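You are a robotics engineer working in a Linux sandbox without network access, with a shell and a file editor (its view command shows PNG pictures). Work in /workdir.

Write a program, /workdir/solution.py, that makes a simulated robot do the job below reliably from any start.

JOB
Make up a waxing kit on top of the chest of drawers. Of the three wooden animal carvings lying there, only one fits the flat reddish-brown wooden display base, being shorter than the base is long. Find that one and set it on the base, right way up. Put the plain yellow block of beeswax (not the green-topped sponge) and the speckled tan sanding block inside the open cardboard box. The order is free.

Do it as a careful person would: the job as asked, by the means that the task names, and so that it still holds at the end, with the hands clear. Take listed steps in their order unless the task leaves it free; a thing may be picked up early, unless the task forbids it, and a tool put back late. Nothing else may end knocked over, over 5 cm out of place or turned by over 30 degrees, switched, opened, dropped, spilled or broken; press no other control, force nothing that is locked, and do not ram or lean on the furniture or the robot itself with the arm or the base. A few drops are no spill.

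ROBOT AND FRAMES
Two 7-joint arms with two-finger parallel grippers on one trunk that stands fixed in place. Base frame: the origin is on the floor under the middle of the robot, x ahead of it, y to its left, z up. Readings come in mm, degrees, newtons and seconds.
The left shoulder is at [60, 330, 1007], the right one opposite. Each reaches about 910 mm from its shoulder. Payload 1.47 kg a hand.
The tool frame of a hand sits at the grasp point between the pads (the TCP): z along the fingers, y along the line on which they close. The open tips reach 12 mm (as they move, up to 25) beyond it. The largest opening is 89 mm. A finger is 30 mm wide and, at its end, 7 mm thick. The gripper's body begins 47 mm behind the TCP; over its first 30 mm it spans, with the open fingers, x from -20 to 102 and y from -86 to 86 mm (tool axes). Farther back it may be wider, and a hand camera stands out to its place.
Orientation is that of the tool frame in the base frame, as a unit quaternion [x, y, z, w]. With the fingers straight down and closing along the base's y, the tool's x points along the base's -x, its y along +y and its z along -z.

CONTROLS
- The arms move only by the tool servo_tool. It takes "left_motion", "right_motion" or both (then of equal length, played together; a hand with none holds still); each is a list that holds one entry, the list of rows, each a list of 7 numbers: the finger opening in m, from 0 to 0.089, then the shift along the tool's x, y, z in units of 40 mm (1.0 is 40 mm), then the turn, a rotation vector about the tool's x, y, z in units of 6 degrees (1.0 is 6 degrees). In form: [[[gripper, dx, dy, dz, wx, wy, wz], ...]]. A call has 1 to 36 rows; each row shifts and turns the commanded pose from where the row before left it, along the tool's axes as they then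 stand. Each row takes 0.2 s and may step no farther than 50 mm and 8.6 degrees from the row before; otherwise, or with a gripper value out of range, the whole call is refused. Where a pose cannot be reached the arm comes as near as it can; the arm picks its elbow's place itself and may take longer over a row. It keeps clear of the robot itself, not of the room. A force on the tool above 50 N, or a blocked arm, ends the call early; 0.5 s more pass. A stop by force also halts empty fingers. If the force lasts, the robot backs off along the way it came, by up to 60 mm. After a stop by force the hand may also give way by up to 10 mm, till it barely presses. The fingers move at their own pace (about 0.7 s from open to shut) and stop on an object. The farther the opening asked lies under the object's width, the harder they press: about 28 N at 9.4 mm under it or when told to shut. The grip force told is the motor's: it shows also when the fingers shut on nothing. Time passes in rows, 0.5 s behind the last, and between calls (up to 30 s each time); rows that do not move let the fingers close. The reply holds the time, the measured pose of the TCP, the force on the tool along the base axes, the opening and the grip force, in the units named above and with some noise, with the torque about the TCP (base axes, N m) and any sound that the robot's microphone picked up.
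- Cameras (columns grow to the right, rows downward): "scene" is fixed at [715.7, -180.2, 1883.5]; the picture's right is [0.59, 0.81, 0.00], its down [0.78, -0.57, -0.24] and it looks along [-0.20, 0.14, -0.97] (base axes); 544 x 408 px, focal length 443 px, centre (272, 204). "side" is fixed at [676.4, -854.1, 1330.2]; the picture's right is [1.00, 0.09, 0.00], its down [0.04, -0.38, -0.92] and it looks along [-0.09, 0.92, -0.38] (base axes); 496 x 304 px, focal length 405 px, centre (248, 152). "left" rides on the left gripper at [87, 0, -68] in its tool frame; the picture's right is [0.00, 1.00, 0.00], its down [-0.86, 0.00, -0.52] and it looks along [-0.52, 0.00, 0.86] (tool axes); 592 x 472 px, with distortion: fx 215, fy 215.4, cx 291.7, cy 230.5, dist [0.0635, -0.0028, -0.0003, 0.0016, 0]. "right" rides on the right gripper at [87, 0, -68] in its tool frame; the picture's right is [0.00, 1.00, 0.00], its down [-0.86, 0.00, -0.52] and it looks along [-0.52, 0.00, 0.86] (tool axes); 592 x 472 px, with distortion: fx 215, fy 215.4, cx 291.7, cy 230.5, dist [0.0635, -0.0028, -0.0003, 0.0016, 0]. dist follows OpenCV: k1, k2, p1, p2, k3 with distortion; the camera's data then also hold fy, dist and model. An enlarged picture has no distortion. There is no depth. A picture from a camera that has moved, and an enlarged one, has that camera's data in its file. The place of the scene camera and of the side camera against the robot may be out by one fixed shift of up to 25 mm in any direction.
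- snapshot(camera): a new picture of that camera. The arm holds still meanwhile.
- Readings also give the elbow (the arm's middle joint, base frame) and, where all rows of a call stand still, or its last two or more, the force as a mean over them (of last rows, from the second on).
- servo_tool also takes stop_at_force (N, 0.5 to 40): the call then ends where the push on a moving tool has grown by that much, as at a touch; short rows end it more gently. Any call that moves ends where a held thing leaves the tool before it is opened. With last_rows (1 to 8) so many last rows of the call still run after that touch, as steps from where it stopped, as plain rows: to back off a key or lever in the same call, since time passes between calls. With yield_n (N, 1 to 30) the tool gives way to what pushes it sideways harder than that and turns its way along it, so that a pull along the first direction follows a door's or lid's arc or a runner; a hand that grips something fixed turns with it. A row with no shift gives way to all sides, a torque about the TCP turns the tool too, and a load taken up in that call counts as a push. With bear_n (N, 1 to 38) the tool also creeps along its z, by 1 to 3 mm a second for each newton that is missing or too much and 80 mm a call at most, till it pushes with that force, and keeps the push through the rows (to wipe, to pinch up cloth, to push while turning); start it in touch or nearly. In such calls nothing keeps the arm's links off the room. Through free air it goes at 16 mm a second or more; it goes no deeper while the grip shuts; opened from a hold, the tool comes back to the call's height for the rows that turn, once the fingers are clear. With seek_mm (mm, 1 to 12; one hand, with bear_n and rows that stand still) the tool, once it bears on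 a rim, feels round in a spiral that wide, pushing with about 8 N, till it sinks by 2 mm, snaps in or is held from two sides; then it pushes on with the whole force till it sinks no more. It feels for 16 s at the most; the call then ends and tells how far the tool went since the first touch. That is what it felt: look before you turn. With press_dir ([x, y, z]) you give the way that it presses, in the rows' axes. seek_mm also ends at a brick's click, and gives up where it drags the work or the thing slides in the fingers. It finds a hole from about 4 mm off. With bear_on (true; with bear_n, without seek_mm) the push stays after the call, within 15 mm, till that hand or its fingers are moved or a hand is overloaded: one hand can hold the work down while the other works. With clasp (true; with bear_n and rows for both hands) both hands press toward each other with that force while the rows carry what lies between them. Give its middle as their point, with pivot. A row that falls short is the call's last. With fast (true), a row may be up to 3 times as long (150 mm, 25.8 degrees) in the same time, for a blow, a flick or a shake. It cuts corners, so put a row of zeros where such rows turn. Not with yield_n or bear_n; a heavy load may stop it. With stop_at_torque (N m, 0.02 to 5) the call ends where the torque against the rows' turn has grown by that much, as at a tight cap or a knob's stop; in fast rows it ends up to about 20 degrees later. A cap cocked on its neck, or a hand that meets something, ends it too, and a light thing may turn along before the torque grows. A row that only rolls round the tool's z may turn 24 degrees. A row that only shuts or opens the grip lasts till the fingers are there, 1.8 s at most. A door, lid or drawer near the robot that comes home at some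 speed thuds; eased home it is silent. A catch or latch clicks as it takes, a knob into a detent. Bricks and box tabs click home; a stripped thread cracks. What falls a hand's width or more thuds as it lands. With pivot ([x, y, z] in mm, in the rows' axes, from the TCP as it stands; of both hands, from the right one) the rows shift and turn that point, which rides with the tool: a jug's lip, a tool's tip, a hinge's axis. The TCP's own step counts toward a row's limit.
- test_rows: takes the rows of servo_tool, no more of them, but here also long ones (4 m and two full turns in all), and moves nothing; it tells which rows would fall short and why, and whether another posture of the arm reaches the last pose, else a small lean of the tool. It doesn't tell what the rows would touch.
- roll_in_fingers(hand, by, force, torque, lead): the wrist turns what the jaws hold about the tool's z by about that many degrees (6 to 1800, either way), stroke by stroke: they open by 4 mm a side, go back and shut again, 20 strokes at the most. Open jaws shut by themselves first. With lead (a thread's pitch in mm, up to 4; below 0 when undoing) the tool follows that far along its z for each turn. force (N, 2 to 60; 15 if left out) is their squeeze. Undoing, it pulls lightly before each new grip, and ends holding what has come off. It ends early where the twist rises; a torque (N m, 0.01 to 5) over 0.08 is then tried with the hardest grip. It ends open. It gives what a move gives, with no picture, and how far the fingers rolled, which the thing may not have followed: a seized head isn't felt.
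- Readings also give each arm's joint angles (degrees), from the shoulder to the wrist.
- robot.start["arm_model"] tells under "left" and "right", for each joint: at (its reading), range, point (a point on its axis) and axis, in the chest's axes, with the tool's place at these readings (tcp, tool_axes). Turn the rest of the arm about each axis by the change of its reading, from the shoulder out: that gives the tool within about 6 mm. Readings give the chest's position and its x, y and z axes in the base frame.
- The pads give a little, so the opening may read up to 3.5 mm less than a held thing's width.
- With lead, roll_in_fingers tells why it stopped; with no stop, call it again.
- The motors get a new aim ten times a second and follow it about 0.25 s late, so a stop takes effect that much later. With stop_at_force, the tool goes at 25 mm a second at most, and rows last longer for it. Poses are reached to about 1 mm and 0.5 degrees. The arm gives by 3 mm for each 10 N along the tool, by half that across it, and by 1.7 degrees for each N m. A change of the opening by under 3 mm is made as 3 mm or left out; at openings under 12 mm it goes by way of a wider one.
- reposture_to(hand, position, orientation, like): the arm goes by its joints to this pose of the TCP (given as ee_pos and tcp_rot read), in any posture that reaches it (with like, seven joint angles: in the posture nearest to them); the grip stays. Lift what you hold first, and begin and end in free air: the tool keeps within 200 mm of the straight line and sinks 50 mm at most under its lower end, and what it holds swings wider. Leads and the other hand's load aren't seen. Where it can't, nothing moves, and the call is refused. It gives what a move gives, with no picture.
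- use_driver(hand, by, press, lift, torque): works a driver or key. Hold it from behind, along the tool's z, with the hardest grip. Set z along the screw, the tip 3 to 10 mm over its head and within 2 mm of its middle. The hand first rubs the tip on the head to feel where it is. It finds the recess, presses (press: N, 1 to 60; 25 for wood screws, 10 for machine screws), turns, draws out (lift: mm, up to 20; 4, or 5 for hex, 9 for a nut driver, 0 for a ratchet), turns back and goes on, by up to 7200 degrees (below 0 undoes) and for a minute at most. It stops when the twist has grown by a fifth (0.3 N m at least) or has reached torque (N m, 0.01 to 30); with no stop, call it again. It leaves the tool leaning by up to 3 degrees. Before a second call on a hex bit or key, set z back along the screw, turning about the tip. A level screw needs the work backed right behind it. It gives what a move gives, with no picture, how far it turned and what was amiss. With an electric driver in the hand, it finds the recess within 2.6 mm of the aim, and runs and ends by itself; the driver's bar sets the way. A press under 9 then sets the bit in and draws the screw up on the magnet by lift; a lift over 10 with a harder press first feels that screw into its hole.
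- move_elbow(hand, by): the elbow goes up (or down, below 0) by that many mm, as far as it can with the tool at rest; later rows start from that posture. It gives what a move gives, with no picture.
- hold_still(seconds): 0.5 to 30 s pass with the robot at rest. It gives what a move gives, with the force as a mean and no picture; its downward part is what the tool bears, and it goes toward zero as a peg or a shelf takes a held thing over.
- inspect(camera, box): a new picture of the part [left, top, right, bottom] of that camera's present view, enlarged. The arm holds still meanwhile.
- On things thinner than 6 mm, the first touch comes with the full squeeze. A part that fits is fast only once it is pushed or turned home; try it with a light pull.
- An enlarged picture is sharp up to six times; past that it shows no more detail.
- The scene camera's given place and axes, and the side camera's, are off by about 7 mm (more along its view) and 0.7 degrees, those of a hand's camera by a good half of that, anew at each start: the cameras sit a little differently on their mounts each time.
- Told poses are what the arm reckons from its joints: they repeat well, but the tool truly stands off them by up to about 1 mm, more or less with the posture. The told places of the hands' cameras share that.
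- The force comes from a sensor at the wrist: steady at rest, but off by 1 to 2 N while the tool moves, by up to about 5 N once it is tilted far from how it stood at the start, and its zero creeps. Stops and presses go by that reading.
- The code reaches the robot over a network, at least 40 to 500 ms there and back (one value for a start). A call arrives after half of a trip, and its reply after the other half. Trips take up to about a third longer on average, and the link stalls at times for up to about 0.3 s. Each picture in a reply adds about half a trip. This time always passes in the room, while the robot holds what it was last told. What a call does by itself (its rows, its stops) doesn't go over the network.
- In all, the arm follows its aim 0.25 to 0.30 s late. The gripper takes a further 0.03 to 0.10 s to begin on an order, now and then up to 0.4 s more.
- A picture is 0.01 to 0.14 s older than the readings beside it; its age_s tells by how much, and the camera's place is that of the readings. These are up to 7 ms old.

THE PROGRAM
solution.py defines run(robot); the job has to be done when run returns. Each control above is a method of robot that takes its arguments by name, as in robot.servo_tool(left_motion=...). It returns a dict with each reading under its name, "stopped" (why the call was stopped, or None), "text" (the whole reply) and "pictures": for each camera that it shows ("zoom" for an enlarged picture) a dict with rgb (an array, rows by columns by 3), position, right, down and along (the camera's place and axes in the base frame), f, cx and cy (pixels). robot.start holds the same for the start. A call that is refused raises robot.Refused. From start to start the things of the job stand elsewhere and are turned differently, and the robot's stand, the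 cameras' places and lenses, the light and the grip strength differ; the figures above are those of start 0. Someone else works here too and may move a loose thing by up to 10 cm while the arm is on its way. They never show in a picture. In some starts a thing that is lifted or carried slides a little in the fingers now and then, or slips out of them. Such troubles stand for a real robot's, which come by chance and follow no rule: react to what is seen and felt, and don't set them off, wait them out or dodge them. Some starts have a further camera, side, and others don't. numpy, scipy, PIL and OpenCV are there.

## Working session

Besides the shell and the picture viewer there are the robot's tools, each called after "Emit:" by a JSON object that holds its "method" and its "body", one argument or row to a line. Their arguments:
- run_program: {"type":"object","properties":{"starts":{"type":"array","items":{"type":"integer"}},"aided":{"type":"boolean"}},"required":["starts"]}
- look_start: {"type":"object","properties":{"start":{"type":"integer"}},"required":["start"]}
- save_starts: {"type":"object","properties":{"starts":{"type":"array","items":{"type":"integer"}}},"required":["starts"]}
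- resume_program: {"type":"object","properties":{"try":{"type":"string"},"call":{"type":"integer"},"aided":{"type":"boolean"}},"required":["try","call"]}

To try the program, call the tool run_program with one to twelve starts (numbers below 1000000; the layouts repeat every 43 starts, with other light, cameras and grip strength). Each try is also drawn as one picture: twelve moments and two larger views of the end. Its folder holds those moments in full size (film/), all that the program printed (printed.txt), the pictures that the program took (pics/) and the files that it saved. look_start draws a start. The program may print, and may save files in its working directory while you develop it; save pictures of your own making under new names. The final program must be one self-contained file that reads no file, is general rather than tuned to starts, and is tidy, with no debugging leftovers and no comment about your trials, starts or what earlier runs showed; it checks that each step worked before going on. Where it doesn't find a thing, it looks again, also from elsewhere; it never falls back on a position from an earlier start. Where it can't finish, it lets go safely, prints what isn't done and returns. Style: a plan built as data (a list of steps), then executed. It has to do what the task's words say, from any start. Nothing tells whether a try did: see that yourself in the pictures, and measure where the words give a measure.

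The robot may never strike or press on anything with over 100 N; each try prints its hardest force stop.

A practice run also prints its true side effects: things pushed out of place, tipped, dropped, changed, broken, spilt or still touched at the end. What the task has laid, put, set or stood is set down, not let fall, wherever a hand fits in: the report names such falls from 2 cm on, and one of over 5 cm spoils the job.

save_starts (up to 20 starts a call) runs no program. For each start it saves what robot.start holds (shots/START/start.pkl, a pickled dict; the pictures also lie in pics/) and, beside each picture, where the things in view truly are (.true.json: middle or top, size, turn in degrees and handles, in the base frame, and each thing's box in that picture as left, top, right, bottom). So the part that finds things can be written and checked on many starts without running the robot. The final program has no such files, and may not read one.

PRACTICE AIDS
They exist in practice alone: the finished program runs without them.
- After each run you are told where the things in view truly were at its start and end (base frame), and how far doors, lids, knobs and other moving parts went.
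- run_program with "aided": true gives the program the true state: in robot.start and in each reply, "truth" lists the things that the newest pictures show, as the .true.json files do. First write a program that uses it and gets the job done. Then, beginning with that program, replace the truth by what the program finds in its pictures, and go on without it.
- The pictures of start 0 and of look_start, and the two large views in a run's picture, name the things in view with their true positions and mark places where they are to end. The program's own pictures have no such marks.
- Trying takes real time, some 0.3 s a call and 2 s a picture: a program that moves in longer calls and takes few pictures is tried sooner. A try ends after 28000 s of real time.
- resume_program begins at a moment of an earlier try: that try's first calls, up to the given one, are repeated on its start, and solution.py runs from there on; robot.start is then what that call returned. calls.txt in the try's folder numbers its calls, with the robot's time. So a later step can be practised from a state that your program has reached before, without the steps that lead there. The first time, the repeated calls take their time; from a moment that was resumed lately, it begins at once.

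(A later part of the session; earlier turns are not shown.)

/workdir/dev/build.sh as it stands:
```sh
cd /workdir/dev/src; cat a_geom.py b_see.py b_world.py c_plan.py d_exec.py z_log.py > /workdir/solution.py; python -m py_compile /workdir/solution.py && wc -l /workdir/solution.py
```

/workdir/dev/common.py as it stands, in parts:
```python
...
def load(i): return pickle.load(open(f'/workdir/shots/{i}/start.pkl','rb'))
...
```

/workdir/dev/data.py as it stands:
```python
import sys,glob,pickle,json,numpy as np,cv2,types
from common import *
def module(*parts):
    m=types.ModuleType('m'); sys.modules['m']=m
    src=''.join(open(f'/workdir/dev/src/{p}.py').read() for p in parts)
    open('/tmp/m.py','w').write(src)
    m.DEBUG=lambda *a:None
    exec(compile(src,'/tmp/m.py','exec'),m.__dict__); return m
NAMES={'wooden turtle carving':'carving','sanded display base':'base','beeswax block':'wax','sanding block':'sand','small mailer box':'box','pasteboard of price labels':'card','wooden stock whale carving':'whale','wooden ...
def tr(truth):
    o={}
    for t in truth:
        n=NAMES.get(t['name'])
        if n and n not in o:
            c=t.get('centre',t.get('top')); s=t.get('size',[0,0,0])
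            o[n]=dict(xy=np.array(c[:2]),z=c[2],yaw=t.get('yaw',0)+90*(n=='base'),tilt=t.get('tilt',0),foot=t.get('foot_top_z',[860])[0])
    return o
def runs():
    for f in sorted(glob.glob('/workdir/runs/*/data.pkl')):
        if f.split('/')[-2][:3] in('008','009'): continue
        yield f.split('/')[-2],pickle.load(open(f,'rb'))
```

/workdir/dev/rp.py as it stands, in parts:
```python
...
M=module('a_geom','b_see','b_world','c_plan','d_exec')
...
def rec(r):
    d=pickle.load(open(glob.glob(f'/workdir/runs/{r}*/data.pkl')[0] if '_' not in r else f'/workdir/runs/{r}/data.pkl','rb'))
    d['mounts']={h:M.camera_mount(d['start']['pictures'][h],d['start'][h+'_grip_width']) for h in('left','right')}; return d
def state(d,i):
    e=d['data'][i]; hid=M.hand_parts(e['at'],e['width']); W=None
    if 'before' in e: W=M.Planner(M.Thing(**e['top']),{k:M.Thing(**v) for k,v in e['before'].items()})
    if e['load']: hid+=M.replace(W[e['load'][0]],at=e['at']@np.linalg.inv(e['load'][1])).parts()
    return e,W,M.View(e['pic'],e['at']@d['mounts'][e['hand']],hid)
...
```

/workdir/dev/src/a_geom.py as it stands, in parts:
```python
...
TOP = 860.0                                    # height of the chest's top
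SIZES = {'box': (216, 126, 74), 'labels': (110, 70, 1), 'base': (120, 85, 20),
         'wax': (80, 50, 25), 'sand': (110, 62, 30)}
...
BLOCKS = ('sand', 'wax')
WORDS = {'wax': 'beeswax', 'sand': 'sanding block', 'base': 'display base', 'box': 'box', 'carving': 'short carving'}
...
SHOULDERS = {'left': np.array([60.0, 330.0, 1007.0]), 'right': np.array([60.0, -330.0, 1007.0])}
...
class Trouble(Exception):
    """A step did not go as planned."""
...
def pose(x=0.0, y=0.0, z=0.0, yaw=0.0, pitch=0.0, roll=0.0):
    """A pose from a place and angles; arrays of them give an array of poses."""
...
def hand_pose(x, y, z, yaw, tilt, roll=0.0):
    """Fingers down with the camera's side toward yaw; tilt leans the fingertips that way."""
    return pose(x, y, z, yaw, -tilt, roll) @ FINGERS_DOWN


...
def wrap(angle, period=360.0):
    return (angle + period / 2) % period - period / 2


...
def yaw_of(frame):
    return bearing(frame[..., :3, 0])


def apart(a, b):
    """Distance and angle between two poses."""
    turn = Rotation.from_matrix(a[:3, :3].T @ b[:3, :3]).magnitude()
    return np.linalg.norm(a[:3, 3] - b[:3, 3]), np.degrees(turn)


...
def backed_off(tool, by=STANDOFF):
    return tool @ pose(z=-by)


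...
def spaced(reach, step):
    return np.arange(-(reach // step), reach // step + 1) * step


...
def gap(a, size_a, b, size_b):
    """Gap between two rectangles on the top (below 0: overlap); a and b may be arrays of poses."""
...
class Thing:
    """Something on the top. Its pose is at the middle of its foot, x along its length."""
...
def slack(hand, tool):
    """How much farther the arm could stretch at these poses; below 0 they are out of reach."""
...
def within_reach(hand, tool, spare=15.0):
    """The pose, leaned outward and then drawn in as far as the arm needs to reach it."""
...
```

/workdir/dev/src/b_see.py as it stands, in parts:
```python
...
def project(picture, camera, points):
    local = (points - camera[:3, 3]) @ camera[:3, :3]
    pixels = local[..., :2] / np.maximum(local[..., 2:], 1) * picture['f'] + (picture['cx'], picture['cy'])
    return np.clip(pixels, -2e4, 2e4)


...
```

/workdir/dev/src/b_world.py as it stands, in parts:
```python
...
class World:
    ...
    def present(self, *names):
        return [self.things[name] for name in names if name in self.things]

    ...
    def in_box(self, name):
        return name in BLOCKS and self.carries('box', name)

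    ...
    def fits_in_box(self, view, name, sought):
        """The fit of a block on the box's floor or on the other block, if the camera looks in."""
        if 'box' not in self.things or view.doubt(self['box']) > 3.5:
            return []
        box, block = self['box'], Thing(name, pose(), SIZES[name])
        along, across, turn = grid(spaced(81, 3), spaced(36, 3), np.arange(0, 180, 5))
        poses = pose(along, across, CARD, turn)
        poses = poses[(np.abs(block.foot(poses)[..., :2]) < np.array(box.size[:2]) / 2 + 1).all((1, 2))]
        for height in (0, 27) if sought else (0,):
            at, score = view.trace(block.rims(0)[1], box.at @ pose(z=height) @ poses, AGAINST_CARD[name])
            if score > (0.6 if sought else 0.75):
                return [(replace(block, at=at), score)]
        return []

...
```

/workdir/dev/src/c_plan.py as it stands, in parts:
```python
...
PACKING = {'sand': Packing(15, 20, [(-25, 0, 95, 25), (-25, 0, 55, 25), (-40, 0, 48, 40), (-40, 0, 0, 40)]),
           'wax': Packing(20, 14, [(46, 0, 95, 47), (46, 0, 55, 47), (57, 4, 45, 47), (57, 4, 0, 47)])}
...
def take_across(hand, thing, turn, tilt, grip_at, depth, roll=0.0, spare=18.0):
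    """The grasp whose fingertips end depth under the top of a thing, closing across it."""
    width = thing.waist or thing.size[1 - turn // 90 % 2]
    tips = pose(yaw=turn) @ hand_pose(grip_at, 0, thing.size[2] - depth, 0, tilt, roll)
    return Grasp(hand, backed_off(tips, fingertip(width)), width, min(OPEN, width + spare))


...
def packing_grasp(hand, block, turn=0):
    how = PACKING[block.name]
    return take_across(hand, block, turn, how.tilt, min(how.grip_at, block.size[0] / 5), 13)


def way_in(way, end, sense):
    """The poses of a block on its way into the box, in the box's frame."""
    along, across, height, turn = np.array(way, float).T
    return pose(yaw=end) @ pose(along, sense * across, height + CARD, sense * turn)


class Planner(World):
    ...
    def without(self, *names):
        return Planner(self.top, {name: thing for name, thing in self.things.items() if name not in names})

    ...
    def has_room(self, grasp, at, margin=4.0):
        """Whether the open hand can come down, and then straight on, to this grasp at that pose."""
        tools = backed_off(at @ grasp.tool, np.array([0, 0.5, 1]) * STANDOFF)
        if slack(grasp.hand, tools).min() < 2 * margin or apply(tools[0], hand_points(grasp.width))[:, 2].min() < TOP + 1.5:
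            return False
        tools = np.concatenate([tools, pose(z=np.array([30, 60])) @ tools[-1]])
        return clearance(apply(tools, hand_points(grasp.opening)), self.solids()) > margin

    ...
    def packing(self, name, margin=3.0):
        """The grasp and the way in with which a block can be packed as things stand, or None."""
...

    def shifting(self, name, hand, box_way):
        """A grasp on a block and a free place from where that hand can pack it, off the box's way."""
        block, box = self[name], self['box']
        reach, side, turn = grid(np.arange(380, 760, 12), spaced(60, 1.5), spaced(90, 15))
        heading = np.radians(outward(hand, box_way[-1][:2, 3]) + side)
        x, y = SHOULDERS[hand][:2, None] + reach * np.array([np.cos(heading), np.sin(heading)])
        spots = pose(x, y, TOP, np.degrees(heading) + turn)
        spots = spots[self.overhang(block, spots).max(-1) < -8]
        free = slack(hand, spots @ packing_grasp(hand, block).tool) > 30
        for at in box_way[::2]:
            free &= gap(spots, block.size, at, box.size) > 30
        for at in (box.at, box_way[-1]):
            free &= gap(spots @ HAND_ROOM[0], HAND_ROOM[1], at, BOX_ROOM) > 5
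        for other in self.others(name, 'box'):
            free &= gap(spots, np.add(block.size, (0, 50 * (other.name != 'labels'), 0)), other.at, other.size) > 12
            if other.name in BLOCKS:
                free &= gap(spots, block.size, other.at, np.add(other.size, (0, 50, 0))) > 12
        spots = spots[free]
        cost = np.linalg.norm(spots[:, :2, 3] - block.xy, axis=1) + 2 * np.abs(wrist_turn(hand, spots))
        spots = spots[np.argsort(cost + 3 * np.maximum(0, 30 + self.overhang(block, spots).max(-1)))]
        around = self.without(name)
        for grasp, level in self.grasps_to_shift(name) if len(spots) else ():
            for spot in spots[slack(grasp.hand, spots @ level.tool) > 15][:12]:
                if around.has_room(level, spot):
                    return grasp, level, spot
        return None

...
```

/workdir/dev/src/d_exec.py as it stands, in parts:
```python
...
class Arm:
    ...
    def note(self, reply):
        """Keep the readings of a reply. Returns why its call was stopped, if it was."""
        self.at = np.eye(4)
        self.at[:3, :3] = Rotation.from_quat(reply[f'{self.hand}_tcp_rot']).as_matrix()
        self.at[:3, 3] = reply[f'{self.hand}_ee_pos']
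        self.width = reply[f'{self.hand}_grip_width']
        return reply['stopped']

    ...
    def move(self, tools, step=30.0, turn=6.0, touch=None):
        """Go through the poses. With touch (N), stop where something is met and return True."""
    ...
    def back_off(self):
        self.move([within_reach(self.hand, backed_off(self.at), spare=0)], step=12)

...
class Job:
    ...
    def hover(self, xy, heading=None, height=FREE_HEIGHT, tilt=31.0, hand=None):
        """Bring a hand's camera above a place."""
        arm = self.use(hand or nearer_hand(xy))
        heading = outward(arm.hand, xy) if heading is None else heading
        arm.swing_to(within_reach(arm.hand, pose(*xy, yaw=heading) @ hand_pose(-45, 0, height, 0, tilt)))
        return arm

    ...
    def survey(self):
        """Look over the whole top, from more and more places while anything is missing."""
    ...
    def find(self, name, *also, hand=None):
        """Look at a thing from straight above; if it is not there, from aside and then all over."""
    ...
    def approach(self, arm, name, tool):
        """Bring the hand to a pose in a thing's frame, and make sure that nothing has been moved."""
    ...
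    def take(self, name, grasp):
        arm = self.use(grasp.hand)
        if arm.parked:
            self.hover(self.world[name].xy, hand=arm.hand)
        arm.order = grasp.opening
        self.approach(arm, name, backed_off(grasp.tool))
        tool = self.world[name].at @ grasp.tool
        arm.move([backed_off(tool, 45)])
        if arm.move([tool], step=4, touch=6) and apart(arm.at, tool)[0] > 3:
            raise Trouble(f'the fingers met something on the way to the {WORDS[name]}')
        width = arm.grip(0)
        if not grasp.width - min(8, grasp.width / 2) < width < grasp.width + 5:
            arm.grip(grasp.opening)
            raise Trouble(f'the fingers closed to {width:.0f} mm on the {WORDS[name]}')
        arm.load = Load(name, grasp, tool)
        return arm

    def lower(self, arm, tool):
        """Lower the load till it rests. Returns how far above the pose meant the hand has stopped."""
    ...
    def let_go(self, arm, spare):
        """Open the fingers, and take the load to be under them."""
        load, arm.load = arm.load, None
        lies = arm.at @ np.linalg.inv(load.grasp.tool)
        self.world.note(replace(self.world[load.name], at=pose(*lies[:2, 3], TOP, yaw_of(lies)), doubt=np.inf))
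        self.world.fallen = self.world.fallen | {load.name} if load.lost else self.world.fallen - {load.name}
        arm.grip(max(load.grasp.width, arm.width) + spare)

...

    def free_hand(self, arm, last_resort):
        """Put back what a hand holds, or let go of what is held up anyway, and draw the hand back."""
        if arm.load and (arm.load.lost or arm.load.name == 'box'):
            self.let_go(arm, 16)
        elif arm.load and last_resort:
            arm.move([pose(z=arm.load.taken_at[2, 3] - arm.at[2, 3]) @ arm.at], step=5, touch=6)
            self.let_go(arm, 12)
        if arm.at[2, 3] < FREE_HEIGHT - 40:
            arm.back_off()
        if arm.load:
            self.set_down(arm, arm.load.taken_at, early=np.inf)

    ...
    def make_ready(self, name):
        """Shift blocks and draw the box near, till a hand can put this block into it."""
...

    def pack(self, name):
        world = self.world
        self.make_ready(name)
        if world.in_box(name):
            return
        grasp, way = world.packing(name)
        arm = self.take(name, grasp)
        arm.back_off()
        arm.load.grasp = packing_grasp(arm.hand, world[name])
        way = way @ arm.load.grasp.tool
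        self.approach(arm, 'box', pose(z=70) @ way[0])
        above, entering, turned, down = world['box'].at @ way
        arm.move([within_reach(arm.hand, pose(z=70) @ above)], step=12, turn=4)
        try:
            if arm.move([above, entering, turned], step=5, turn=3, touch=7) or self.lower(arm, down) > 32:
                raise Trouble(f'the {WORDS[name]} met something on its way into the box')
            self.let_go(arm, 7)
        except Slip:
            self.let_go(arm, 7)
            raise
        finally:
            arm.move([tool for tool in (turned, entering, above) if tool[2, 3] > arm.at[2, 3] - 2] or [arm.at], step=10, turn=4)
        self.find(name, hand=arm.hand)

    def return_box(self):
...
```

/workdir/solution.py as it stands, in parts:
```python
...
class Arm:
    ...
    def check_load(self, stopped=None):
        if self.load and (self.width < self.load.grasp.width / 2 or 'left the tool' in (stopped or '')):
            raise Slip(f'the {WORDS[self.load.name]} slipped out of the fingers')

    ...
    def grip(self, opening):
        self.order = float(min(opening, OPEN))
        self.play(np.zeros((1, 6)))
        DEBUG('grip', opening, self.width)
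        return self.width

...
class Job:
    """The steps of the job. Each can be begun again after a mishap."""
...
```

```bash
cd /workdir/dev/src; python - <<'EOF'
def sub(f,a,b):
    s=open(f).read(); assert s.count(a)==1,(f,a,s.count(a)); open(f,'w').write(s.replace(a,b))
sub('b_world.py',"np.array(box.size[:2]) / 2 + 1).all((1, 2))]","np.array(box.size[:2]) / 2 + 3).all((1, 2))]")
sub('c_plan.py','''    def shifting(self, name, hand, box_way):''','''    def reseating(self, name):
        """A grasp on a block that has fallen into the box, and a pose for it nearer its proper place.

        The fingers may come down askew of the block, which turns with them as they close.
        """
        block, box, around = self[name], self['box'], self.without(name)
        along = (np.linalg.inv(box.at) @ block.at)[0, 3]
        to_go = np.sign(along) * abs(PACKING[name].way[-1][0]) - along
        for skew, spare, grip_at, aside, tilt, turn, hand in product(
                sorted(spaced(24, 4), key=abs), (11, 18, 26), spaced(28, 7), (0, 3, -3), (15, 25), (0, 180), SHOULDERS):
            grasp = take_across(hand, block, turn, tilt, 0, 13, spare=spare)
            grasp.tool = pose(grip_at, aside, 0, skew) @ grasp.tool
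            if grasp.opening > grasp.width + 7 + 0.6 * abs(skew) and self.has_room(grasp, block.at, margin=1.5):
                places = box.at @ pose(x=np.linspace(to_go, 0, 4)) @ np.linalg.inv(box.at) @ block.at
                return grasp, next((place for place in places if around.has_room(grasp, place, margin=1.5) and all(
                    gap(place, block.size, other.at, other.size) > 3 for other in around.present(*BLOCKS))), block.at)
        raise Trouble(f'the {WORDS[name]} fell into the box, and the hand has no room to take it up again')

    def shifting(self, name, hand, box_way):''')
sub('d_exec.py','''        self.approach(arm, name, backed_off(grasp.tool))
        tool = self.world[name].at @ grasp.tool
        arm.move([backed_off(tool, 45)])
        if arm.move([tool], step=4, touch=6) and apart(arm.at, tool)[0] > 3:
''','''        self.approach(arm, name, pose(z=90 * self.world.in_box(name)) @ backed_off(grasp.tool))
        tool = self.world[name].at @ grasp.tool
        if arm.move([backed_off(tool), tool], step=5, touch=6) and apart(arm.at, tool)[0] > 3:
''')
sub('d_exec.py','''    def free_hand(self, arm, last_resort):''','''    def reseat(self, name, grasp, place):
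        """Take up a block that has fallen into the box, and set it down at its place."""
        arm = self.take(name, grasp)
        arm.move(pose(z=14) @ np.array([arm.at, place @ grasp.tool]), step=4, touch=7)
        self.lower(arm, place @ grasp.tool)
        self.let_go(arm, 7)
        arm.back_off()

    def free_hand(self, arm, last_resort):''')
sub('d_exec.py','''    def pack(self, name):
        world = self.world
        self.make_ready(name)
        if world.in_box(name):
            return
        grasp, way = world.packing(name)
        arm = self.take(name, grasp)
        arm.back_off()
        arm.load.grasp = packing_grasp(arm.hand, world[name])
        way = way @ arm.load.grasp.tool
        self.approach(arm, 'box', pose(z=70) @ way[0])
        above, entering, turned, down = world['box'].at @ way
        arm.move([within_reach(arm.hand, pose(z=70) @ above)], step=12, turn=4)
        try:
            if arm.move([above, entering, turned], step=5, turn=3, touch=7) or self.lower(arm, down) > 32:
                raise Trouble(f'the {WORDS[name]} met something on its way into the box')
            self.let_go(arm, 7)
        except Slip:
            self.let_go(arm, 7)
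            raise
        finally:
            arm.move([tool for tool in (turned, entering, above) if tool[2, 3] > arm.at[2, 3] - 2] or [arm.at], step=10, turn=4)
        self.find(name, hand=arm.hand)
''','''    def pack(self, name):
        world = self.world
        self.make_ready(name)
        if not world.in_box(name):
            self.put_in(name, *world.packing(name))
        elif name in world.fallen:
            self.reseat(name, *world.reseating(name))
        self.find(name)
''')
sub('d_exec.py','''    def reseat(self, name, grasp, place):''','''    def put_in(self, name, grasp, way):
        """Carry a block over the box and lead it down to the floor."""
        arm = self.take(name, grasp)
        arm.back_off()
        arm.load.grasp = packing_grasp(arm.hand, self.world[name])
        way = way @ arm.load.grasp.tool
        self.approach(arm, 'box', pose(z=70) @ way[0])
        above, entering, turned, down = self.world['box'].at @ way
        arm.move([within_reach(arm.hand, pose(z=70) @ above)], step=12, turn=4)
        try:
            if arm.move([above, entering, turned], step=5, turn=3, touch=7) or self.lower(arm, down) > 32:
                raise Trouble(f'the {WORDS[name]} met something on its way into the box')
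            self.let_go(arm, 7)
        except Slip:
            self.let_go(arm, 7)
            raise
        finally:
            way_out = [tool for tool in (turned, entering, above) if tool[2, 3] > arm.at[2, 3] - 2]
            arm.move(way_out or [arm.at], step=10, turn=4)

    def reseat(self, name, grasp, place):''')
EOF
cd ..; cat > t_reseat.py <<'EOF'
from rp import *
import time
d=rec('014_start16'); e,W,v=state(d,22)
for n,x,y,a in [('sand',-25,0,25),('sand',-25,4,25),('sand',-25,-4,25),('sand',-25,0,15),('sand',-25,0,33),('sand',-40,0,40),('sand',-20,10,10),('wax',46,0,47),('wax',46,8,40),('wax',50,-8,30),('wax',50,0,15)]:
  for end,sense in M.SIDES:
    w=W.without('wax','sand'); b=w['box'].at
    if n=='wax': w.note(M.Thing('sand',b@M.way_in(M.PACKING['sand'].way,end,sense)[-1],M.SIZES['sand']))
    if w.packing_slack if False else False: pass
    w.note(M.Thing(n,b@M.way_in([(x,y,0,a)],end,sense)[0],M.SIZES[n]))
    tool=b@M.way_in(M.PACKING[n].way,end,sense)[-1]@M.packing_grasp('right',w[n]).tool
    if M.slack('right',tool)<10: continue
    t0=time.time()
    try:
        g,p=w.reseating(n); L=np.linalg.inv(b)
        print(n,x,y,a,(end,sense),g.hand,round(g.opening),'hand yaw',round(M.wrap(M.yaw_of(L@w[n].at@g.tool),180)),g.tool[:2,3].round(),'to',(L@p)[:2,3].round(),'%.1fs'%(time.time()-t0))
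    except M.Trouble as t: print(n,x,y,a,(end,sense),'none %.1fs'%(time.time()-t0))
EOF
OMP_NUM_THREADS=1 python t_reseat.py
```

```text
sand -25 0 25 (180, 1) right 88 hand yaw 49 [23.  1.] to [40.  0.] 5.1s
sand -25 4 25 (180, 1) right 88 hand yaw 49 [16. -2.] to [40. -4.] 5.0s
sand -25 -4 25 (180, 1) none 5.0s
sand -25 0 15 (180, 1) none 5.2s
sand -25 0 33 (180, 1) right 80 hand yaw 45 [16.  2.] to [40.  0.] 3.1s
sand -40 0 40 (180, 1) right 73 hand yaw 44 [16. -0.] to [40.  0.] 1.3s
sand -20 10 10 (180, 1) none 5.0s
wax 46 0 47 (0, -1) right 61 hand yaw -47 [15. -3.] to [46.  0.] 0.2s
wax 46 0 47 (180, 1) right 61 hand yaw 47 [15.  3.] to [-46.   0.] 0.2s
wax 46 8 40 (0, -1) right 68 hand yaw -48 [8. 4.] to [46. -8.] 1.9s
wax 46 8 40 (180, 1) right 68 hand yaw 48 [ 8. -4.] to [-46.  -8.] 2.4s
wax 50 -8 30 (0, -1) none 5.9s
wax 50 -8 30 (180, 1) none 5.2s
wax 50 0 15 (0, -1) none 5.6s
wax 50 0 15 (180, 1) none 4.9s
```

```bash
cd /workdir/dev; cat > src/z_drop.py <<'EOF'

_approach = Job.approach; DROPPED = set()
def approach(self, arm, name, tool):
    _approach(self, arm, name, tool)
    if arm.load and arm.load.name not in DROPPED:
        DROPPED.add(arm.load.name); arm.grip(arm.width + 12); arm.grip(0); arm.check_load()
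Job.approach = approach
EOF
sh build.sh; cat src/z_drop.py >> /workdir/solution.py
```

```text
1563 /workdir/solution.py
```

Emit:
{"method": "run_program", "body": {
  "starts": [17,18,19],
  "aided": true
}}

```text
start 17: the program ran to its end; ended at 1457 s after 910 calls; force stops 0; side effects: wax was dropped, not set down; sander was dropped, not set down; beeswax block was let fall 13 cm into its place; sanding block was let fall 16 cm into its place; picture: runs/015_start17/film.png
truly, at the start (base frame, mm): wooden turtle carving middle [629.0, 251.0, 872.0], turned -101.0 degrees; sanded display base middle [813.0, 231.0, 870.0], turned 156.0 degrees; beeswax block middle [574.0, -233.0, 872.0], turned 145.0 degrees; small mailer box top [869.0, 19.0, 863.0], turned -131.0 degrees; sanding block middle [558.0, -365.0, 875.0], turned 169.0 degrees; dolphin price label middle [572.0, -3.0, 861.0], turned -90.0 degrees; turtle price label middle [572.0, 47.0, 861.0], turned -90.0 degrees; pasteboard of price labels middle [588.0, 22.0, 861.0], turned 0.0 degrees; whale price label middle [604.0, 47.0, 861.0], turned -90.0 degrees; shark price label middle [604.0, -3.0, 861.0], turned -90.0 degrees
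truly, at the end (base frame, mm): wooden turtle carving middle [621.0, 193.0, 872.0], turned -97.0 degrees; sanded display base middle [813.0, 231.0, 870.0], turned 156.0 degrees; beeswax block middle [862.0, 5.0, 906.0], turned -156.0 degrees; sanding block middle [857.0, -1.0, 879.0], turned -154.0 degrees
truly, parts that move: small mailer box front long flap turns from 0 (shut) to 110 (open) degrees: 104 at the start, 102.2 to 104 on the way, 102.2 at the end; small mailer box second short flap turns from 0 (shut) to 110 (open) degrees: 102 at the start, 102 to 102.1 on the way, 102.1 at the end; small mailer box back long flap turns from 0 (shut) to 110 (open) degrees: 100 at the start, 100 to 100.1 on the way, 100.1 at the end; small mailer box first short flap turns from 0 (shut) to 110 (open) degrees: 98 at the start, 98 to 98 on the way, 98 at the end; top chest drawer slides from 0 (shut) to 393 (open) mm: 0 at the start, 0 to 0 on the way, 0 at the end
to set the carving that fits on the display base: the short carving slipped out of the fingers.
Trying to set the carving that fits on the display base: the short carving slipped out of the fingers.
Trying to set the carving that fits on the display base: the short carving slipped out of the fingers.
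Trying to set the carving that fits on the display base: the short carving slipped out of the fingers.
Trying to set the carving that fits on the display base: the short carving slipped out of the fingers.
Trying to set the carving that fits on the display base: the short carving slipped out of the fingers.
Trying to put the sanding block in the box: the sanding block was not found.
Trying to put the sanding block in the box: the sanding block was not found.
Trying to put the sanding block in the box: the sanding block was not found.
Trying to put the sanding block in the box: the sanding block was not found.
Trying to put the sanding block in the box: the sanding block was not found.
Trying to put the sanding block in the box: the sanding block was not found.
Trying to put the beeswax in the box: the beeswax fell into the box, and the hand has no room to take it up again.
Trying to put the beeswax in the box: the beeswax fell into the box, and the hand has no room to take it up again.
Trying to put the beeswax in the box: the beeswax fell into the box, and the hand has no room to take it up again.
Trying to put the beeswax in the box: the beeswax fell into the box, and the hand has no room to take it up again.
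Trying to put the beeswax in the box: the beeswax fell into the box, and the hand has no room to take it up again.
Trying to put the beeswax in the box: the beeswax fell into the box, and the hand has no room to take it up again.
Trying to set the carving that fits on the display base: the short carving slipped out of the fingers.
Trying to set the carving that fits on the display base: the short carving slipped out of the fingers.
Trying to set the carving that fits on the display base: the short carving slipped out of the fingers.
Trying to set the carving that fits on the display base: the short carving slipped out of the fingers.
Trying to set the carving that fits on the display base: the short carving slipped out of the fingers.
Trying to set the carving that fits on the display base: the short carving slipped out of the fingers.
Not done: set the carving that fits on the display base; put the sanding block in the box; put the beeswax in the box.

start 18: the program ran to its end; ended at 930 s after 565 calls; force stops 0; side effects: wax was dropped, not set down; sander was dropped, not set down; beeswax block was let fall 13 cm into its place; sanding block was let fall 16 cm into its place; picture: runs/015_start18/film.png
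truly, at the start (base frame, mm): wooden turtle carving middle [688.0, 197.0, 872.0], turned -28.0 degrees; sanded display base middle [858.0, 180.0, 870.0], turned -110.0 degrees; beeswax block middle [783.0, 21.0, 872.0], turned 38.0 degrees; small mailer box top [892.0, -232.0, 863.0], turned -111.0 degrees; sanding block middle [643.0, -268.0, 875.0], turned 7.0 degrees; wooden stock dolphin carving middle [716.0, 780.0, 976.0], turned -177.0 degrees
truly, at the end (base frame, mm): wooden turtle carving middle [857.0, 181.0, 892.0], turned -19.0 degrees; sanded display base middle [858.0, 180.0, 870.0], turned -110.0 degrees; beeswax block middle [888.0, -242.0, 906.0], turned 36.0 degrees; small mailer box top [891.0, -233.0, 863.0], turned -111.0 degrees; sanding block middle [889.0, -253.0, 879.0], turned 49.0 degrees
truly, parts that move: small mailer box front long flap turns from 0 (shut) to 110 (open) degrees: 104 at the start, 104 to 104.4 on the way, 104 at the end; small mailer box first short flap turns from 0 (shut) to 110 (open) degrees: 98 at the start, 98 to 98 on the way, 98 at the end; small mailer box second short flap turns from 0 (shut) to 110 (open) degrees: 102 at the start, 102 to 102.1 on the way, 102.1 at the end; small mailer box back long flap turns from 0 (shut) to 110 (open) degrees: 100 at the start, 100 to 100.1 on the way, 100.1 at the end; top chest drawer slides from 0 (shut) to 393 (open) mm: 0 at the start, 0 to 0 on the way, 0 at the end
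f the fingers.
Trying to put the sanding block in the box: the sanding block fell into the box, and the hand has no room to take it up again.
Trying to put the sanding block in the box: the sanding block fell into the box, and the hand has no room to take it up again.
Trying to put the sanding block in the box: the sanding block fell into the box, and the hand has no room to take it up again.
Trying to put the sanding block in the box: the sanding block fell into the box, and the hand has no room to take it up again.
Trying to put the beeswax in the box: the beeswax slipped out of the fingers.
Trying to put the beeswax in the box: the beeswax fell into the box, and the hand has no room to take it up again.
Trying to put the beeswax in the box: the beeswax fell into the box, and the hand has no room to take it up again.
Trying to put the beeswax in the box: the beeswax fell into the box, and the hand has no room to take it up again.
Trying to put the beeswax in the box: the beeswax fell into the box, and the hand has no room to take it up again.
Trying to put the beeswax in the box: the beeswax fell into the box, and the hand has no room to take it up again.
Trying to put the sanding block in the box: the sanding block fell into the box, and the hand has no room to take it up again.
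Trying to put the sanding block in the box: the sanding block was not found.
Trying to put the sanding block in the box: the sanding block was not found.
Trying to put the sanding block in the box: the sanding block was not found.
Trying to put the sanding block in the box: the sanding block fell into the box, and the hand has no room to take it up again.
Trying to put the sanding block in the box: the sanding block was not found.
Trying to put the beeswax in the box: the beeswax fell into the box, and the hand has no room to take it up again.
Trying to put the beeswax in the box: the beeswax fell into the box, and the hand has no room to take it up again.
Trying to put the beeswax in the box: the beeswax fell into the box, and the hand has no room to take it up again.
Trying to put the beeswax in the box: the beeswax fell into the box, and the hand has no room to take it up again.
Trying to put the beeswax in the box: the beeswax fell into the box, and the hand has no room to take it up again.
Trying to put the beeswax in the box: the beeswax fell into the box, and the hand has no room to take it up again.
Not done: put the sanding block in the box; put the beeswax in the box.

start 19: the program ran to its end; ended at 470 s after 238 calls; force stops 0; side effects: wax was dropped, not set down; sander was dropped, not set down; beeswax block was let fall 16 cm into its place; sanding block was let fall 16 cm into its place; picture: runs/015_start19/film.png
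truly, at the start (base frame, mm): wooden turtle carving middle [642.0, 143.0, 872.0], turned -121.0 degrees; sanded display base middle [792.0, 139.0, 870.0], turned -43.0 degrees; beeswax block middle [710.0, -6.0, 872.0], turned 106.0 degrees; small mailer box top [853.0, -278.0, 863.0], turned -98.0 degrees; sanding block middle [679.0, -388.0, 875.0], turned -148.0 degrees; dolphin price label middle [604.0, -95.0, 861.0], turned -90.0 degrees; turtle price label middle [604.0, -45.0, 861.0], turned -90.0 degrees; pasteboard of price labels middle [620.0, -70.0, 861.0], turned 0.0 degrees; shark price label middle [636.0, -95.0, 861.0], turned -90.0 degrees; whale price label middle [636.0, -45.0, 861.0], turned -90.0 degrees
truly, at the end (base frame, mm): wooden turtle carving middle [797.0, 143.0, 892.0], turned -133.0 degrees; sanded display base middle [793.0, 138.0, 870.0], turned -43.0 degrees; beeswax block middle [859.0, -233.0, 876.0], turned 36.0 degrees; small mailer box top [853.0, -277.0, 863.0], turned -98.0 degrees; sanding block middle [847.0, -313.0, 879.0], turned -144.0 degrees
truly, parts that move: small mailer box first short flap turns from 0 (shut) to 110 (open) degrees: 98 at the start, 98 to 98.2 on the way, 98.2 at the end; small mailer box front long flap turns from 0 (shut) to 110 (open) degrees: 104 at the start, 104 to 107 on the way, 107 at the end; small mailer box second short flap turns from 0 (shut) to 110 (open) degrees: 102 at the start, 98.6 to 102.6 on the way, 99 at the end; small mailer box back long flap turns from 0 (shut) to 110 (open) degrees: 100 at the start, 100 to 106.6 on the way, 106.6 at the end; top chest drawer slides from 0 (shut) to 393 (open) mm: 0 at the start, 0 to 0 on the way, 0 at the end; second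 chest drawer slides from 0 (shut) to 393 (open) mm: 0 at the start, 0 to 0 on the way, 0 at the end
Trying to set the carving that fits on the display base: the short carving is not where it was.
Trying to set the carving that fits on the display base: the short carving slipped out of the fingers.
Trying to put the sanding block in the box: the sanding block slipped out of the fingers.
Trying to put the beeswax in the box: the beeswax slipped out of the fingers.
Trying to put the beeswax in the box: the fingers met something on the way to the beeswax.
The waxing kit is made up.
```

```bash
cd /workdir/runs; grep -v -E "swing|observe" 015_start17/debug.txt | sed -n 1,75p | cut -c1-170
```

```text
    0 == look over the top
   17   view 2 ['carving 2.2 0.5', 'base 3.0 0.8', 'wax 1.4 -0.2', 'box 2.1 0.2', 'sand 4.4 0.0', 'box 2.1 0.2'] 4.8s {'wax': (575, -234, 145), 'sand': (562, -366, 169), 
   17 survey 3 []
   17 == set the carving that fits on the display base
   27   view 3 ['base 1.3 0.3'] 0.2s {'base': (814, 232, 66)}
   31   view 4 ['carving 2.4 0.5'] 0.1s {'carving': (629, 249, -101)}
   37 move left [640. 304. 939.] [1.1 0.2] 62.0 None
   38   view 5 ['carving 2.0 0.5'] 0.0s {'carving': (628, 249, -101)}
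   41 move left [633. 270. 891.] [0.4 0.2] 62.0 None
   43 grip 0 43.3
   44 move left [635. 286. 913.] [34.1  0.3] 0.0 stopped in row 3 (left hand): the held thing left the tool; the commanded pose is now the measured one
   44 trouble the short carving slipped out of the fingers
   45 grip 61.968997955322266 62.0
   47 move left [642. 321. 962.] [1.  0.1] 62.0 None
   47 == set the carving that fits on the display base
   48 move left [ 641.  321. 1086.] [0.8 0.2] 62.0 None
   50 grip 88.8 88.8
   54   view 6 ['base 1.3 0.3'] 0.2s {'base': (814, 232, 66)}
   58   view 7 ['carving 2.0 -0.5'] 0.1s {'carving': (629, 249, -101)}
   64 move left [639. 303. 940.] [1.3 0.2] 62.0 None
   65   view 8 ['carving 2.4 -0.5'] 0.1s {'carving': (629, 249, -101)}
   68 move left [633. 269. 891.] [0.5 0.2] 62.0 None
   70 grip 0 43.3
   71 move left [635. 283. 911.] [37.   0.4] 0.0 stopped in row 3 (left hand): the held thing left the tool; the commanded pose is now the measured one
   71 trouble the short carving slipped out of the fingers
   73 grip 61.937992095947266 62.4
   75 move left [641. 318. 959.] [1. 0.] 62.0 None
   75 == set the carving that fits on the display base
   77 move left [ 641.  318. 1085.] [0.6 0. ] 62.0 None
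   78 grip 88.8 88.8
   82   view 9 ['base 0.8 0.2'] 0.2s {'base': (814, 231, 66)}
   85   view 10 ['carving 2.7 -0.5'] 0.1s {'carving': (629, 246, -101)}
   91 move left [639. 302. 940.] [0.6 0.5] 62.0 None
   92   view 11 ['carving 2.7 -0.5'] 0.1s {'carving': (628, 246, -101)}
   96 move left [632. 267. 890.] [1.2 0.3] 62.0 None
   97 grip 0 42.8
   98 move left [635. 283. 912.] [35.4  0.6] 0.0 stopped in row 3 (left hand): the held thing left the tool; the commanded pose is now the measured one
   98 trouble the short carving slipped out of the fingers
  100 grip 61.544193267822266 61.2
  101 move left [640. 317. 961.] [1. 0.] 61.2 None
  101 == set the carving that fits on the display base
  103 move left [ 641.  317. 1086.] [0.8 0. ] 61.2 None
  104 grip 88.8 88.8
  108   view 12 ['base 1.1 0.3'] 0.2s {'base': (814, 232, 66)}
  111   view 13 ['carving 2.5 0.5'] 0.1s {'carving': (629, 245, -101)}
  117 move left [639. 300. 940.] [0.5 0.2] 62.0 None
  118   view 14 ['carving 2.1 0.5'] 0.1s {'carving': (628, 245, -101)}
  122 move left [632. 266. 891.] [0.4 0.3] 62.0 None
  124 grip 0 43.3
  124 move left [634. 281. 911.] [36.5  0.2] 0.0 stopped in row 3 (left hand): the held thing left the tool; the commanded pose is now the measured one
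  124 trouble the short carving slipped out of the fingers
  126 grip 61.968994140625 62.0
  128 move left [640. 315. 961.] [1.3 0. ] 62.0 None
  128 == set the carving that fits on the display base
  130 move left [ 641.  316. 1084.] [1.5 0.1] 62.0 None
  131 grip 88.8 88.8
  135   view 15 ['base 1.5 0.2'] 0.2s {'base': (814, 232, 66)}
  138   view 16 ['carving 3.2 -0.0'] 0.1s {'carving': (628, 242, -99)}
  144 move left [636. 298. 940.] [1.3 0.3] 62.0 None
  145   view 17 ['carving 1.7 -0.0'] 0.1s {'carving': (628, 243, -99)}
  149 move left [632. 265. 891.] [1.3 0.3] 62.0 None
  150 grip 0 42.8
  151 move left [635. 282. 915.] [31.5  0.2] 0.0 stopped in row 3 (left hand): the held thing left the tool; the commanded pose is now the measured one
  151 trouble the short carving slipped out of the fingers
  153 grip 61.544193267822266 61.2
  155 move left [640. 316. 963.] [0.8 0. ] 61.2 None
  155 == set the carving that fits on the display base
  157 move left [ 640.  316. 1085.] [0.3 0.1] 61.2 None
  158 grip 88.8 88.8
  162   view 18 ['base 0.8 0.2'] 0.2s {'base': (814, 231, 66)}
  165   view 19 ['carving 3.3 -1.0'] 0.1s {'carving': (629, 240, -99)}
  171 move left [637. 295. 940.] [0.7 0.4] 62.0 None
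  172   view 20 ['carving 1.9 0.5'] 0.1s {'carving': (628, 241, -98)}
  175 move left [632. 263. 891.] [0.8 0.3] 62.0 None
  177 grip 0 43.3
```

```bash
cd /workdir/runs; grep -v -E "swing|observe" 015_start19/debug.txt | sed -n 12,175p | cut -c1-150
```

```text
   46 move left [ 688.  218. 1086.] [1.  0.3] 62.0 None
   47 grip 88.8 88.8
   53   view 6 ['base 1.4 -0.1'] 0.2s {'base': (793, 138, 47)}
   56   view 7 ['carving 3.6 0.5'] 0.1s {'carving': (704, 212, -140)}
   61 move left [686. 196. 940.] [1.  0.4] 62.0 None
   62   view 8 ['carving 4.9 0.5'] 0.1s {'carving': (703, 211, -140)}
   67 move left [710. 218. 891.] [0.8 0.4] 62.0 None
   69 grip 0 46.1
   71 move left [684. 194. 940.] [0.9 0.2] 46.1 None
   73 move left [777. 119. 960.] [1.3 0.3] 45.2 None
   74   view 9 ['base 1.3 -0.3'] 0.1s {'base': (792, 138, 47)}
   76 grip 57.2 56.8
   77 grip 0 0.0
   77 trouble the short carving slipped out of the fingers
   78 grip 61.937992095947266 62.4
   80 move left [ 751.   95. 1009.] [0.8 0.1] 62.4 None
   80 == set the carving that fits on the display base
   82 move left [ 751.   95. 1084.] [0.9 0.2] 62.4 None
   84 grip 88.8 88.8
   88   view 10 ['base 1.1 0.1'] 0.2s {'base': (793, 138, 47)}
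   92   view 11 ['carving 3.2 0.2'] 0.7s {'carving': (783, 106, -131)}
   98 move left [758.  77. 952.] [1.2 0.1] 62.9 None
   99   view 12 ['carving 5.1 -0.1'] 0.7s {'carving': (783, 104, -131)}
  103 move left [786. 108. 910.] [0.8 0.2] 62.9 None
  105 grip 0 46.1
  107 move left [758.  76. 953.] [0.8 0.1] 46.1 None
  109 move left [766. 110. 952.] [0.4 0.3] 46.1 None
  110   view 13 ['base 1.7 -0.4'] 0.1s {'base': (792, 137, 47)}
  112 move left [766. 110. 953.] [0.2 0.5] 46.1 None
  115 move left [791. 135. 918.] [1.  0.4] 46.1 None
  118 move left [797. 143. 910.] [2.3 0.5] 46.1 None
  118 lowered [1.2 1.8 0.2]
  119 grip 58.73799133300781 58.8
  121 move left [768. 112. 951.] [1.  0.2] 58.8 None
  123 move left [ 767.  112. 1084.] [1.2 0.2] 58.8 None
  124 grip 88.8 88.8
  128   view 14 ['carving 4.2 -0.4', 'base 1.0 -0.3'] 0.8s {'carving': (795, 139, -133), 'base': (794, 138, 47)}
  128 == put the sanding block in the box
  136   view 15 ['box 1.0 -0.5', 'box 1.0 -0.5'] 1.2s {'box': (853, -279, 82)}
  141   view 16 ['wax 1.2 0.3'] 0.1s {'wax': (711, -6, 106)}
  145   view 17 ['sand 1.3 -0.1'] 0.1s {'sand': (679, -389, 32)}
  145 loading [ 745. -123.] 73 14 ('wax', array([626., 109.]))
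  157 move left [706.  13. 950.] [2.3 0.5] 67.6 None
  158   view 18 ['wax 0.7 -0.2'] 0.1s {'wax': (710, -7, 106)}
  162 move left [708.  -2. 890.] [0.9 0.2] 67.6 None
  165 grip 0 50.0
  167 move left [704.  14. 948.] [0.5 0.2] 50.0 None
  170 move left [643. 122. 948.] [0.4 0.3] 50.0 None
  173 move left [633. 114. 900.] [0.4 0.3] 50.0 None
  176 move left [631. 112. 890.] [2.8 0.2] 50.0 stopped in row 9 (left hand): the force on the tool changed by as much as was asked; the commanded pos
  176 lowered [ 0.4 -0.5 -0.3]
  177 grip 62 62.4
  179 move left [642. 122. 947.] [0.8 0.1] 62.0 None
  181 move left [ 642.  122. 1085.] [0.4 0.4] 62.4 None
  182 grip 88.8 88.8
  187   view 19 ['wax 0.2 0.1'] 0.1s {'wax': (626, 109, 38)}
  187 loading [ 745. -123.] 73 14 None
  196 move right [ 780. -401. 1031.] [0.9 0.3] 31.6 None
  198   view 20 ['box 1.0 -0.3', 'box 1.0 -0.3'] 1.1s {'box': (853, -279, 82)}
  203 move right [ 824. -397.  989.] [0.4 0.4] 31.6 None
  204 grip 0 3.2
  213 move right [ 711. -246.  989.] [0.5 0.4] 3.2 None
  215 move right [ 697. -237.  989.] [1.7 0.5] 3.2 None
  216 grip 27.2 26.7
  218 move right [ 655. -232. 1031.] [0.7 0.2] 26.7 None
  219 move right [ 655. -232. 1086.] [1.1 0.2] 26.7 None
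  221 grip 88.8 88.8
  224   view 21 ['box 3.4 -0.4', 'box 3.4 -0.4'] 1.1s {'box': (744, -125, 73)}
  230 move right [ 678. -390.  955.] [0.6 0.2] 79.9 None
  231   view 22 ['sand 2.1 -0.5'] 0.1s {'sand': (680, -390, 32)}
  235 move right [ 692. -381.  896.] [1.5 0.4] 79.9 None
  237 grip 0 62.0
  239 move right [ 679. -390.  954.] [1.1 0.1] 62.0 None
  242 move right [ 746. -138. 1064.] [1.2 0.2] 62.0 None
  244   view 23 ['box 2.9 0.1', 'box 2.9 0.1'] 0.7s {'box': (746, -123, 73)}
  246 grip 74.0 74.1
  248 grip 0 0.0
  248 trouble the sanding block slipped out of the fingers
  249 grip 78 78.0
  249 == put the sanding block in the box
  251 move right [ 746. -138. 1084.] [1.1 0.2] 78.0 None
  253 grip 88.8 88.8
  256   view 24 ['box 2.1 -0.2', 'box 2.1 -0.2'] 1.2s {'box': (744, -124, 73)}
  263   view 25 ['wax 0.4 0.1'] 0.1s {'wax': (626, 109, 38)}
  270   view 26 ['box 2.4 -0.3', 'sand 2.8 0.7', 'box 2.4 -0.3'] 1.2s {'sand': (741, -145, 48), 'box': (744, -124, 73)}
  280 move right [ 736. -138. 1049.] [0.9 0.2] 88.8 None
  282   view 27 ['sand 3.3 0.6'] 0.3s {'sand': (741, -144, 48)}
  290 move right [ 752. -131.  901.] [1.4 0.2] 88.8 None
  291 grip 0 63.1
  295 move right [ 744. -150.  911.] [2.9 0.4] 63.1 None
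  296 move right [ 744. -149.  909.] [0.7 0.5] 63.1 None
  299 move right [ 744. -150.  903.] [6.  0.4] 63.1 stopped in row 9 (right hand): the force on the tool changed by as much as was asked; the commande
  299 lowered [0.2 0.2 3. ]
  300 grip 70.1 70.0
  302 move right [ 730. -156.  961.] [0.3 0.1] 70.0 None
  304 move right [ 730. -156. 1085.] [0.6 0.1] 70.0 None
  305 grip 88.8 88.8
  308   view 28 ['box 1.9 -0.9', 'sand 0.5 0.1', 'box 1.9 -0.9'] 1.2s {'sand': (728, -157, 26), 'box': (740, -123, 71)}
  308 == put the beeswax in the box
  312   view 29 ['box 1.8 -0.9', 'box 1.8 -0.9'] 1.2s {'box': (740, -123, 71)}
  320   view 30 ['wax 0.5 0.2'] 0.1s {'wax': (626, 109, 38)}
  329 move right [614. 102. 951.] [2.2 0.3] 68.0 None
  330   view 31 ['wax 0.5 -0.2'] 0.1s {'wax': (626, 109, 38)}
  335 move right [631. 112. 893.] [0.7 0.1] 68.0 None
  337 grip 0 50.0
  339 move right [615.  99. 949.] [1. 0.] 50.0 None
  342 move right [ 760.  -77. 1061.] [0.9 0.3] 50.0 None
  343   view 32 ['box 1.2 -0.7', 'box 1.2 -0.7'] 0.4s {'box': (741, -122, 71)}
  345 grip 62.0 62.4
  347 grip 0 0.0
  347 trouble the beeswax slipped out of the fingers
  348 grip 66 65.9
  348 == put the beeswax in the box
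  350 move right [ 760.  -76. 1084.] [0.8 0.1] 65.9 None
  352 grip 88.8 88.8
  355   view 33 ['box 2.1 -0.7', 'box 2.1 -0.7'] 1.1s {'box': (740, -123, 71)}
  359   view 34 ['wax 3.5 2.3', 'box 2.1 -0.7', 'box 2.1 -0.7'] 1.2s {'wax': (757, -81, 26), 'box': (740, -123, 71)}
  364 move right [ 752.  -87. 1045.] [1.2 0.4] 60.8 None
  366   view 35 ['wax 2.7 2.6'] 0.3s {'wax': (753, -79, 27)}
  373 move right [757. -77. 919.] [22.9  0.5] 61.2 stopped in row 28 (right hand): the force on the tool changed by as much as was asked; the commande
  373 trouble the fingers met something on the way to the beeswax
  375 move right [742. -86. 977.] [1.  0.5] 60.8 None
  375 == put the beeswax in the box
  377 move right [ 742.  -86. 1085.] [0.7 0.2] 60.8 None
  378 grip 88.8 88.8
  381   view 36 ['box 1.8 -0.8', 'box 1.8 -0.8'] 1.1s {'box': (740, -123, 71)}
  385   view 37 ['wax 3.5 2.2', 'box 2.1 -0.8', 'box 2.1 -0.8'] 1.2s {'wax': (757, -81, 26), 'box': (740, -123, 71)}
  389 move right [ 750.  -84. 1041.] [1.5 0.2] 60.8 None
  390   view 38 ['wax 1.6 2.5'] 0.4s {'wax': (757, -77, 27)}
  398 move right [774. -69. 895.] [0.7 0.1] 60.8 None
  400 grip 0 50.4
  402 move right [774. -73. 909.] [0.5 0.3] 50.4 None
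  403 move right [774. -73. 906.] [0.6 0.3] 50.4 None
  406 move right [773. -73. 895.] [2.8 0.3] 50.4 None
  406 lowered [-0.4  0.1 -0.3]
  407 grip 57.4 57.3
  409 move right [750. -84. 947.] [0.3 0.2] 57.3 None
  411 move right [ 750.  -85. 1085.] [1.1 0.2] 57.3 None
  412 grip 88.8 88.3
  415   view 39 ['wax 2.1 6.2 BIG', 'box 2.1 -0.8', 'box 2.1 -0.8'] 1.2s {'wax': (754, -83, 31), 'box': (740, -123, 71)}
  415 == slide the box back to its place
  419   view 40 ['box 2.0 -0.8', 'box 2.0 -0.8'] 1.2s {'box': (740, -123, 71)}
  424 move right [ 648. -224. 1032.] [0.8 0.3] 31.6 None
  425   view 41 ['box 1.3 -0.4', 'box 1.3 -0.4'] 1.1s {'box': (739, -122, 72)}
  430 move right [ 691. -231.  990.] [0.7 0.3] 31.6 None
  432 grip 0 3.2
  440 move right [ 825. -363.  990.] [1.3 0.4] 3.2 None
  442 move right [ 825. -393.  990.] [1.  0.4] 3.2 None
  444 grip 27.2 26.7
  446 move right [ 783. -394. 1031.] [0.8 0.1] 26.7 None
  447 move right [ 783. -393. 1085.] [0.7 0.1] 26.7 None
  448 grip 88.8 88.8
  451   view 42 ['box 0.7 -0.1', 'box 0.7 -0.1'] 1.1s {'box': (854, -277, 82)}
  451 == look the work over
  459   view 43 ['carving 4.4 -0.4', 'base 1.0 -0.2'] 0.8s {'base': (794, 137, 47), 'carving': (795, 139, -133)}
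  466   view 44 ['wax 3.3 -8.9 BIG', 'box 0.6 0.1', 'sand 1.7 1.1', 'box 0.6 0.1'] 1.1s {'box': (854, -277, 82), 'sand': (849, -313, 37), 'wax': (856,
  466 == bring the hands clear
```

```bash
cd /workdir/dev; cat a.tmp 2>/dev/null; cat src/a_geom.py src/b_see.py src/b_world.py src/c_plan.py src/d_exec.py > /workdir/solution.py; cat >> /workdir/solution.py <<'EOF'

import pickle
def DEBUG(*a): pass
def run(robot):
    job = Job(robot); job.survey(); job.find('carving'); t = job.world['carving']; arm = job.arms['left']; out = []
    print(t.size, t.waist, t.grip_at, t.at[:3, 3], yaw_of(t.at))
    def shot(tag):
        robot.hold_still(seconds=0.5)
        cam = arm.at @ arm.mount; p0 = robot.snapshot(camera='left')['pictures']['left']
        u = project(p0, cam, t.at[None, :3, 3] + (0, 0, 10))[0]; r = 215 * 62 / np.linalg.norm(cam[:3, 3] - t.at[:3, 3])
        rep = robot.inspect(camera='left', box=[int(u[0] - r), int(u[1] - r), int(u[0] + r), int(u[1] + r)])
        out.append(dict(tag=tag, cam=cam, pic=rep['pictures']['zoom'], full=p0, truth=rep.get('truth')))
    job.hover(t.xy, height=TOP + 130); shot('top')
    for tag, heading, dist, z, tilt in (('side', -11, 190, TOP + 20, 80), ('side2', -11, 190, TOP - 40, 95), ('oblique', -50, 190, TOP + 20, 80)):
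        try:
            tool = pose(*t.xy, yaw=heading) @ hand_pose(-dist, 0, z, 0, tilt)
            arm.move([pose(z=150) @ tool, tool]); shot(tag); arm.move([pose(z=150) @ tool])
        except Trouble as e: print(tag, e)
    pickle.dump(dict(out=out, t=t.__dict__), open('look.pkl', 'wb'))
EOF
```

```text
(no output)
```

Emit:
{"method": "run_program", "body": {
  "starts": [17],
  "aided": true
}}

```text
start 17: the program ran to its end; ended at 43 s after 30 calls; force stops 0; side effects: none; picture: runs/016_start17/film.png
truly, at the start (base frame, mm): wooden turtle carving middle [629.0, 251.0, 872.0], turned -101.0 degrees; sanded display base middle [813.0, 231.0, 870.0], turned 156.0 degrees; beeswax block middle [574.0, -233.0, 872.0], turned 145.0 degrees; small mailer box top [869.0, 19.0, 863.0], turned -131.0 degrees; sanding block middle [558.0, -365.0, 875.0], turned 169.0 degrees; dolphin price label middle [572.0, -3.0, 861.0], turned -90.0 degrees; turtle price label middle [572.0, 47.0, 861.0], turned -90.0 degrees; pasteboard of price labels middle [588.0, 22.0, 861.0], turned 0.0 degrees; whale price label middle [604.0, 47.0, 861.0], turned -90.0 degrees; shark price label middle [604.0, -3.0, 861.0], turned -90.0 degrees
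truly, at the end (base frame, mm): wooden turtle carving middle [629.0, 251.0, 872.0], turned -101.0 degrees; sanded display base middle [813.0, 231.0, 870.0], turned 156.0 degrees; beeswax block middle [574.0, -233.0, 872.0], turned 145.0 degrees; small mailer box top [869.0, 19.0, 863.0], turned -131.0 degrees; sanding block middle [558.0, -365.0, 875.0], turned 169.0 degrees; wooden stock whale carving middle [630.0, 412.0, 879.0], turned 0.0 degrees; dish sponge middle [748.0, 532.0, 876.0]; turtle price label middle [572.0, 47.0, 861.0], turned -90.0 degrees; whale price label middle [604.0, 47.0, 861.0], turned -90.0 degrees; wooden reef shark carving middle [863.0, 392.0, 890.0], turned 0.0 degrees; wooden stock dolphin carving middle [666.0, 780.0, 976.0], turned -177.0 degrees; pasteboard of price labels middle [588.0, 22.0, 861.0], turned 0.0 degrees; dolphin price label middle [572.0, -3.0, 861.0], turned -90.0 degrees; shark price label middle [604.0, -3.0, 861.0], turned -90.0 degrees
truly, parts that move: small mailer box front long flap turns from 0 (shut) to 110 (open) degrees: 104 at the start, 104 to 104 on the way, 104 at the end; small mailer box second short flap turns from 0 (shut) to 110 (open) degrees: 102 at the start, 102 to 102 on the way, 102 at the end; small mailer box back long flap turns from 0 (shut) to 110 (open) degrees: 100 at the start, 100 to 100 on the way, 100 at the end; top chest drawer slides from 0 (shut) to 393 (open) mm: 0 at the start, 0 to 0 on the way, 0 at the end; small mailer box first short flap turns from 0 (shut) to 110 (open) degrees: 98 at the start, 98 to 98 on the way, 98 at the end
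(np.float64(81.264024617946), np.float64(78.58163627915292), 24.0) 44.756591796875 -15.64612850129339 [628.6253488  248.42408893 860.        ] -100.50000000000001
side2 a pose is out of reach for the left arm
```

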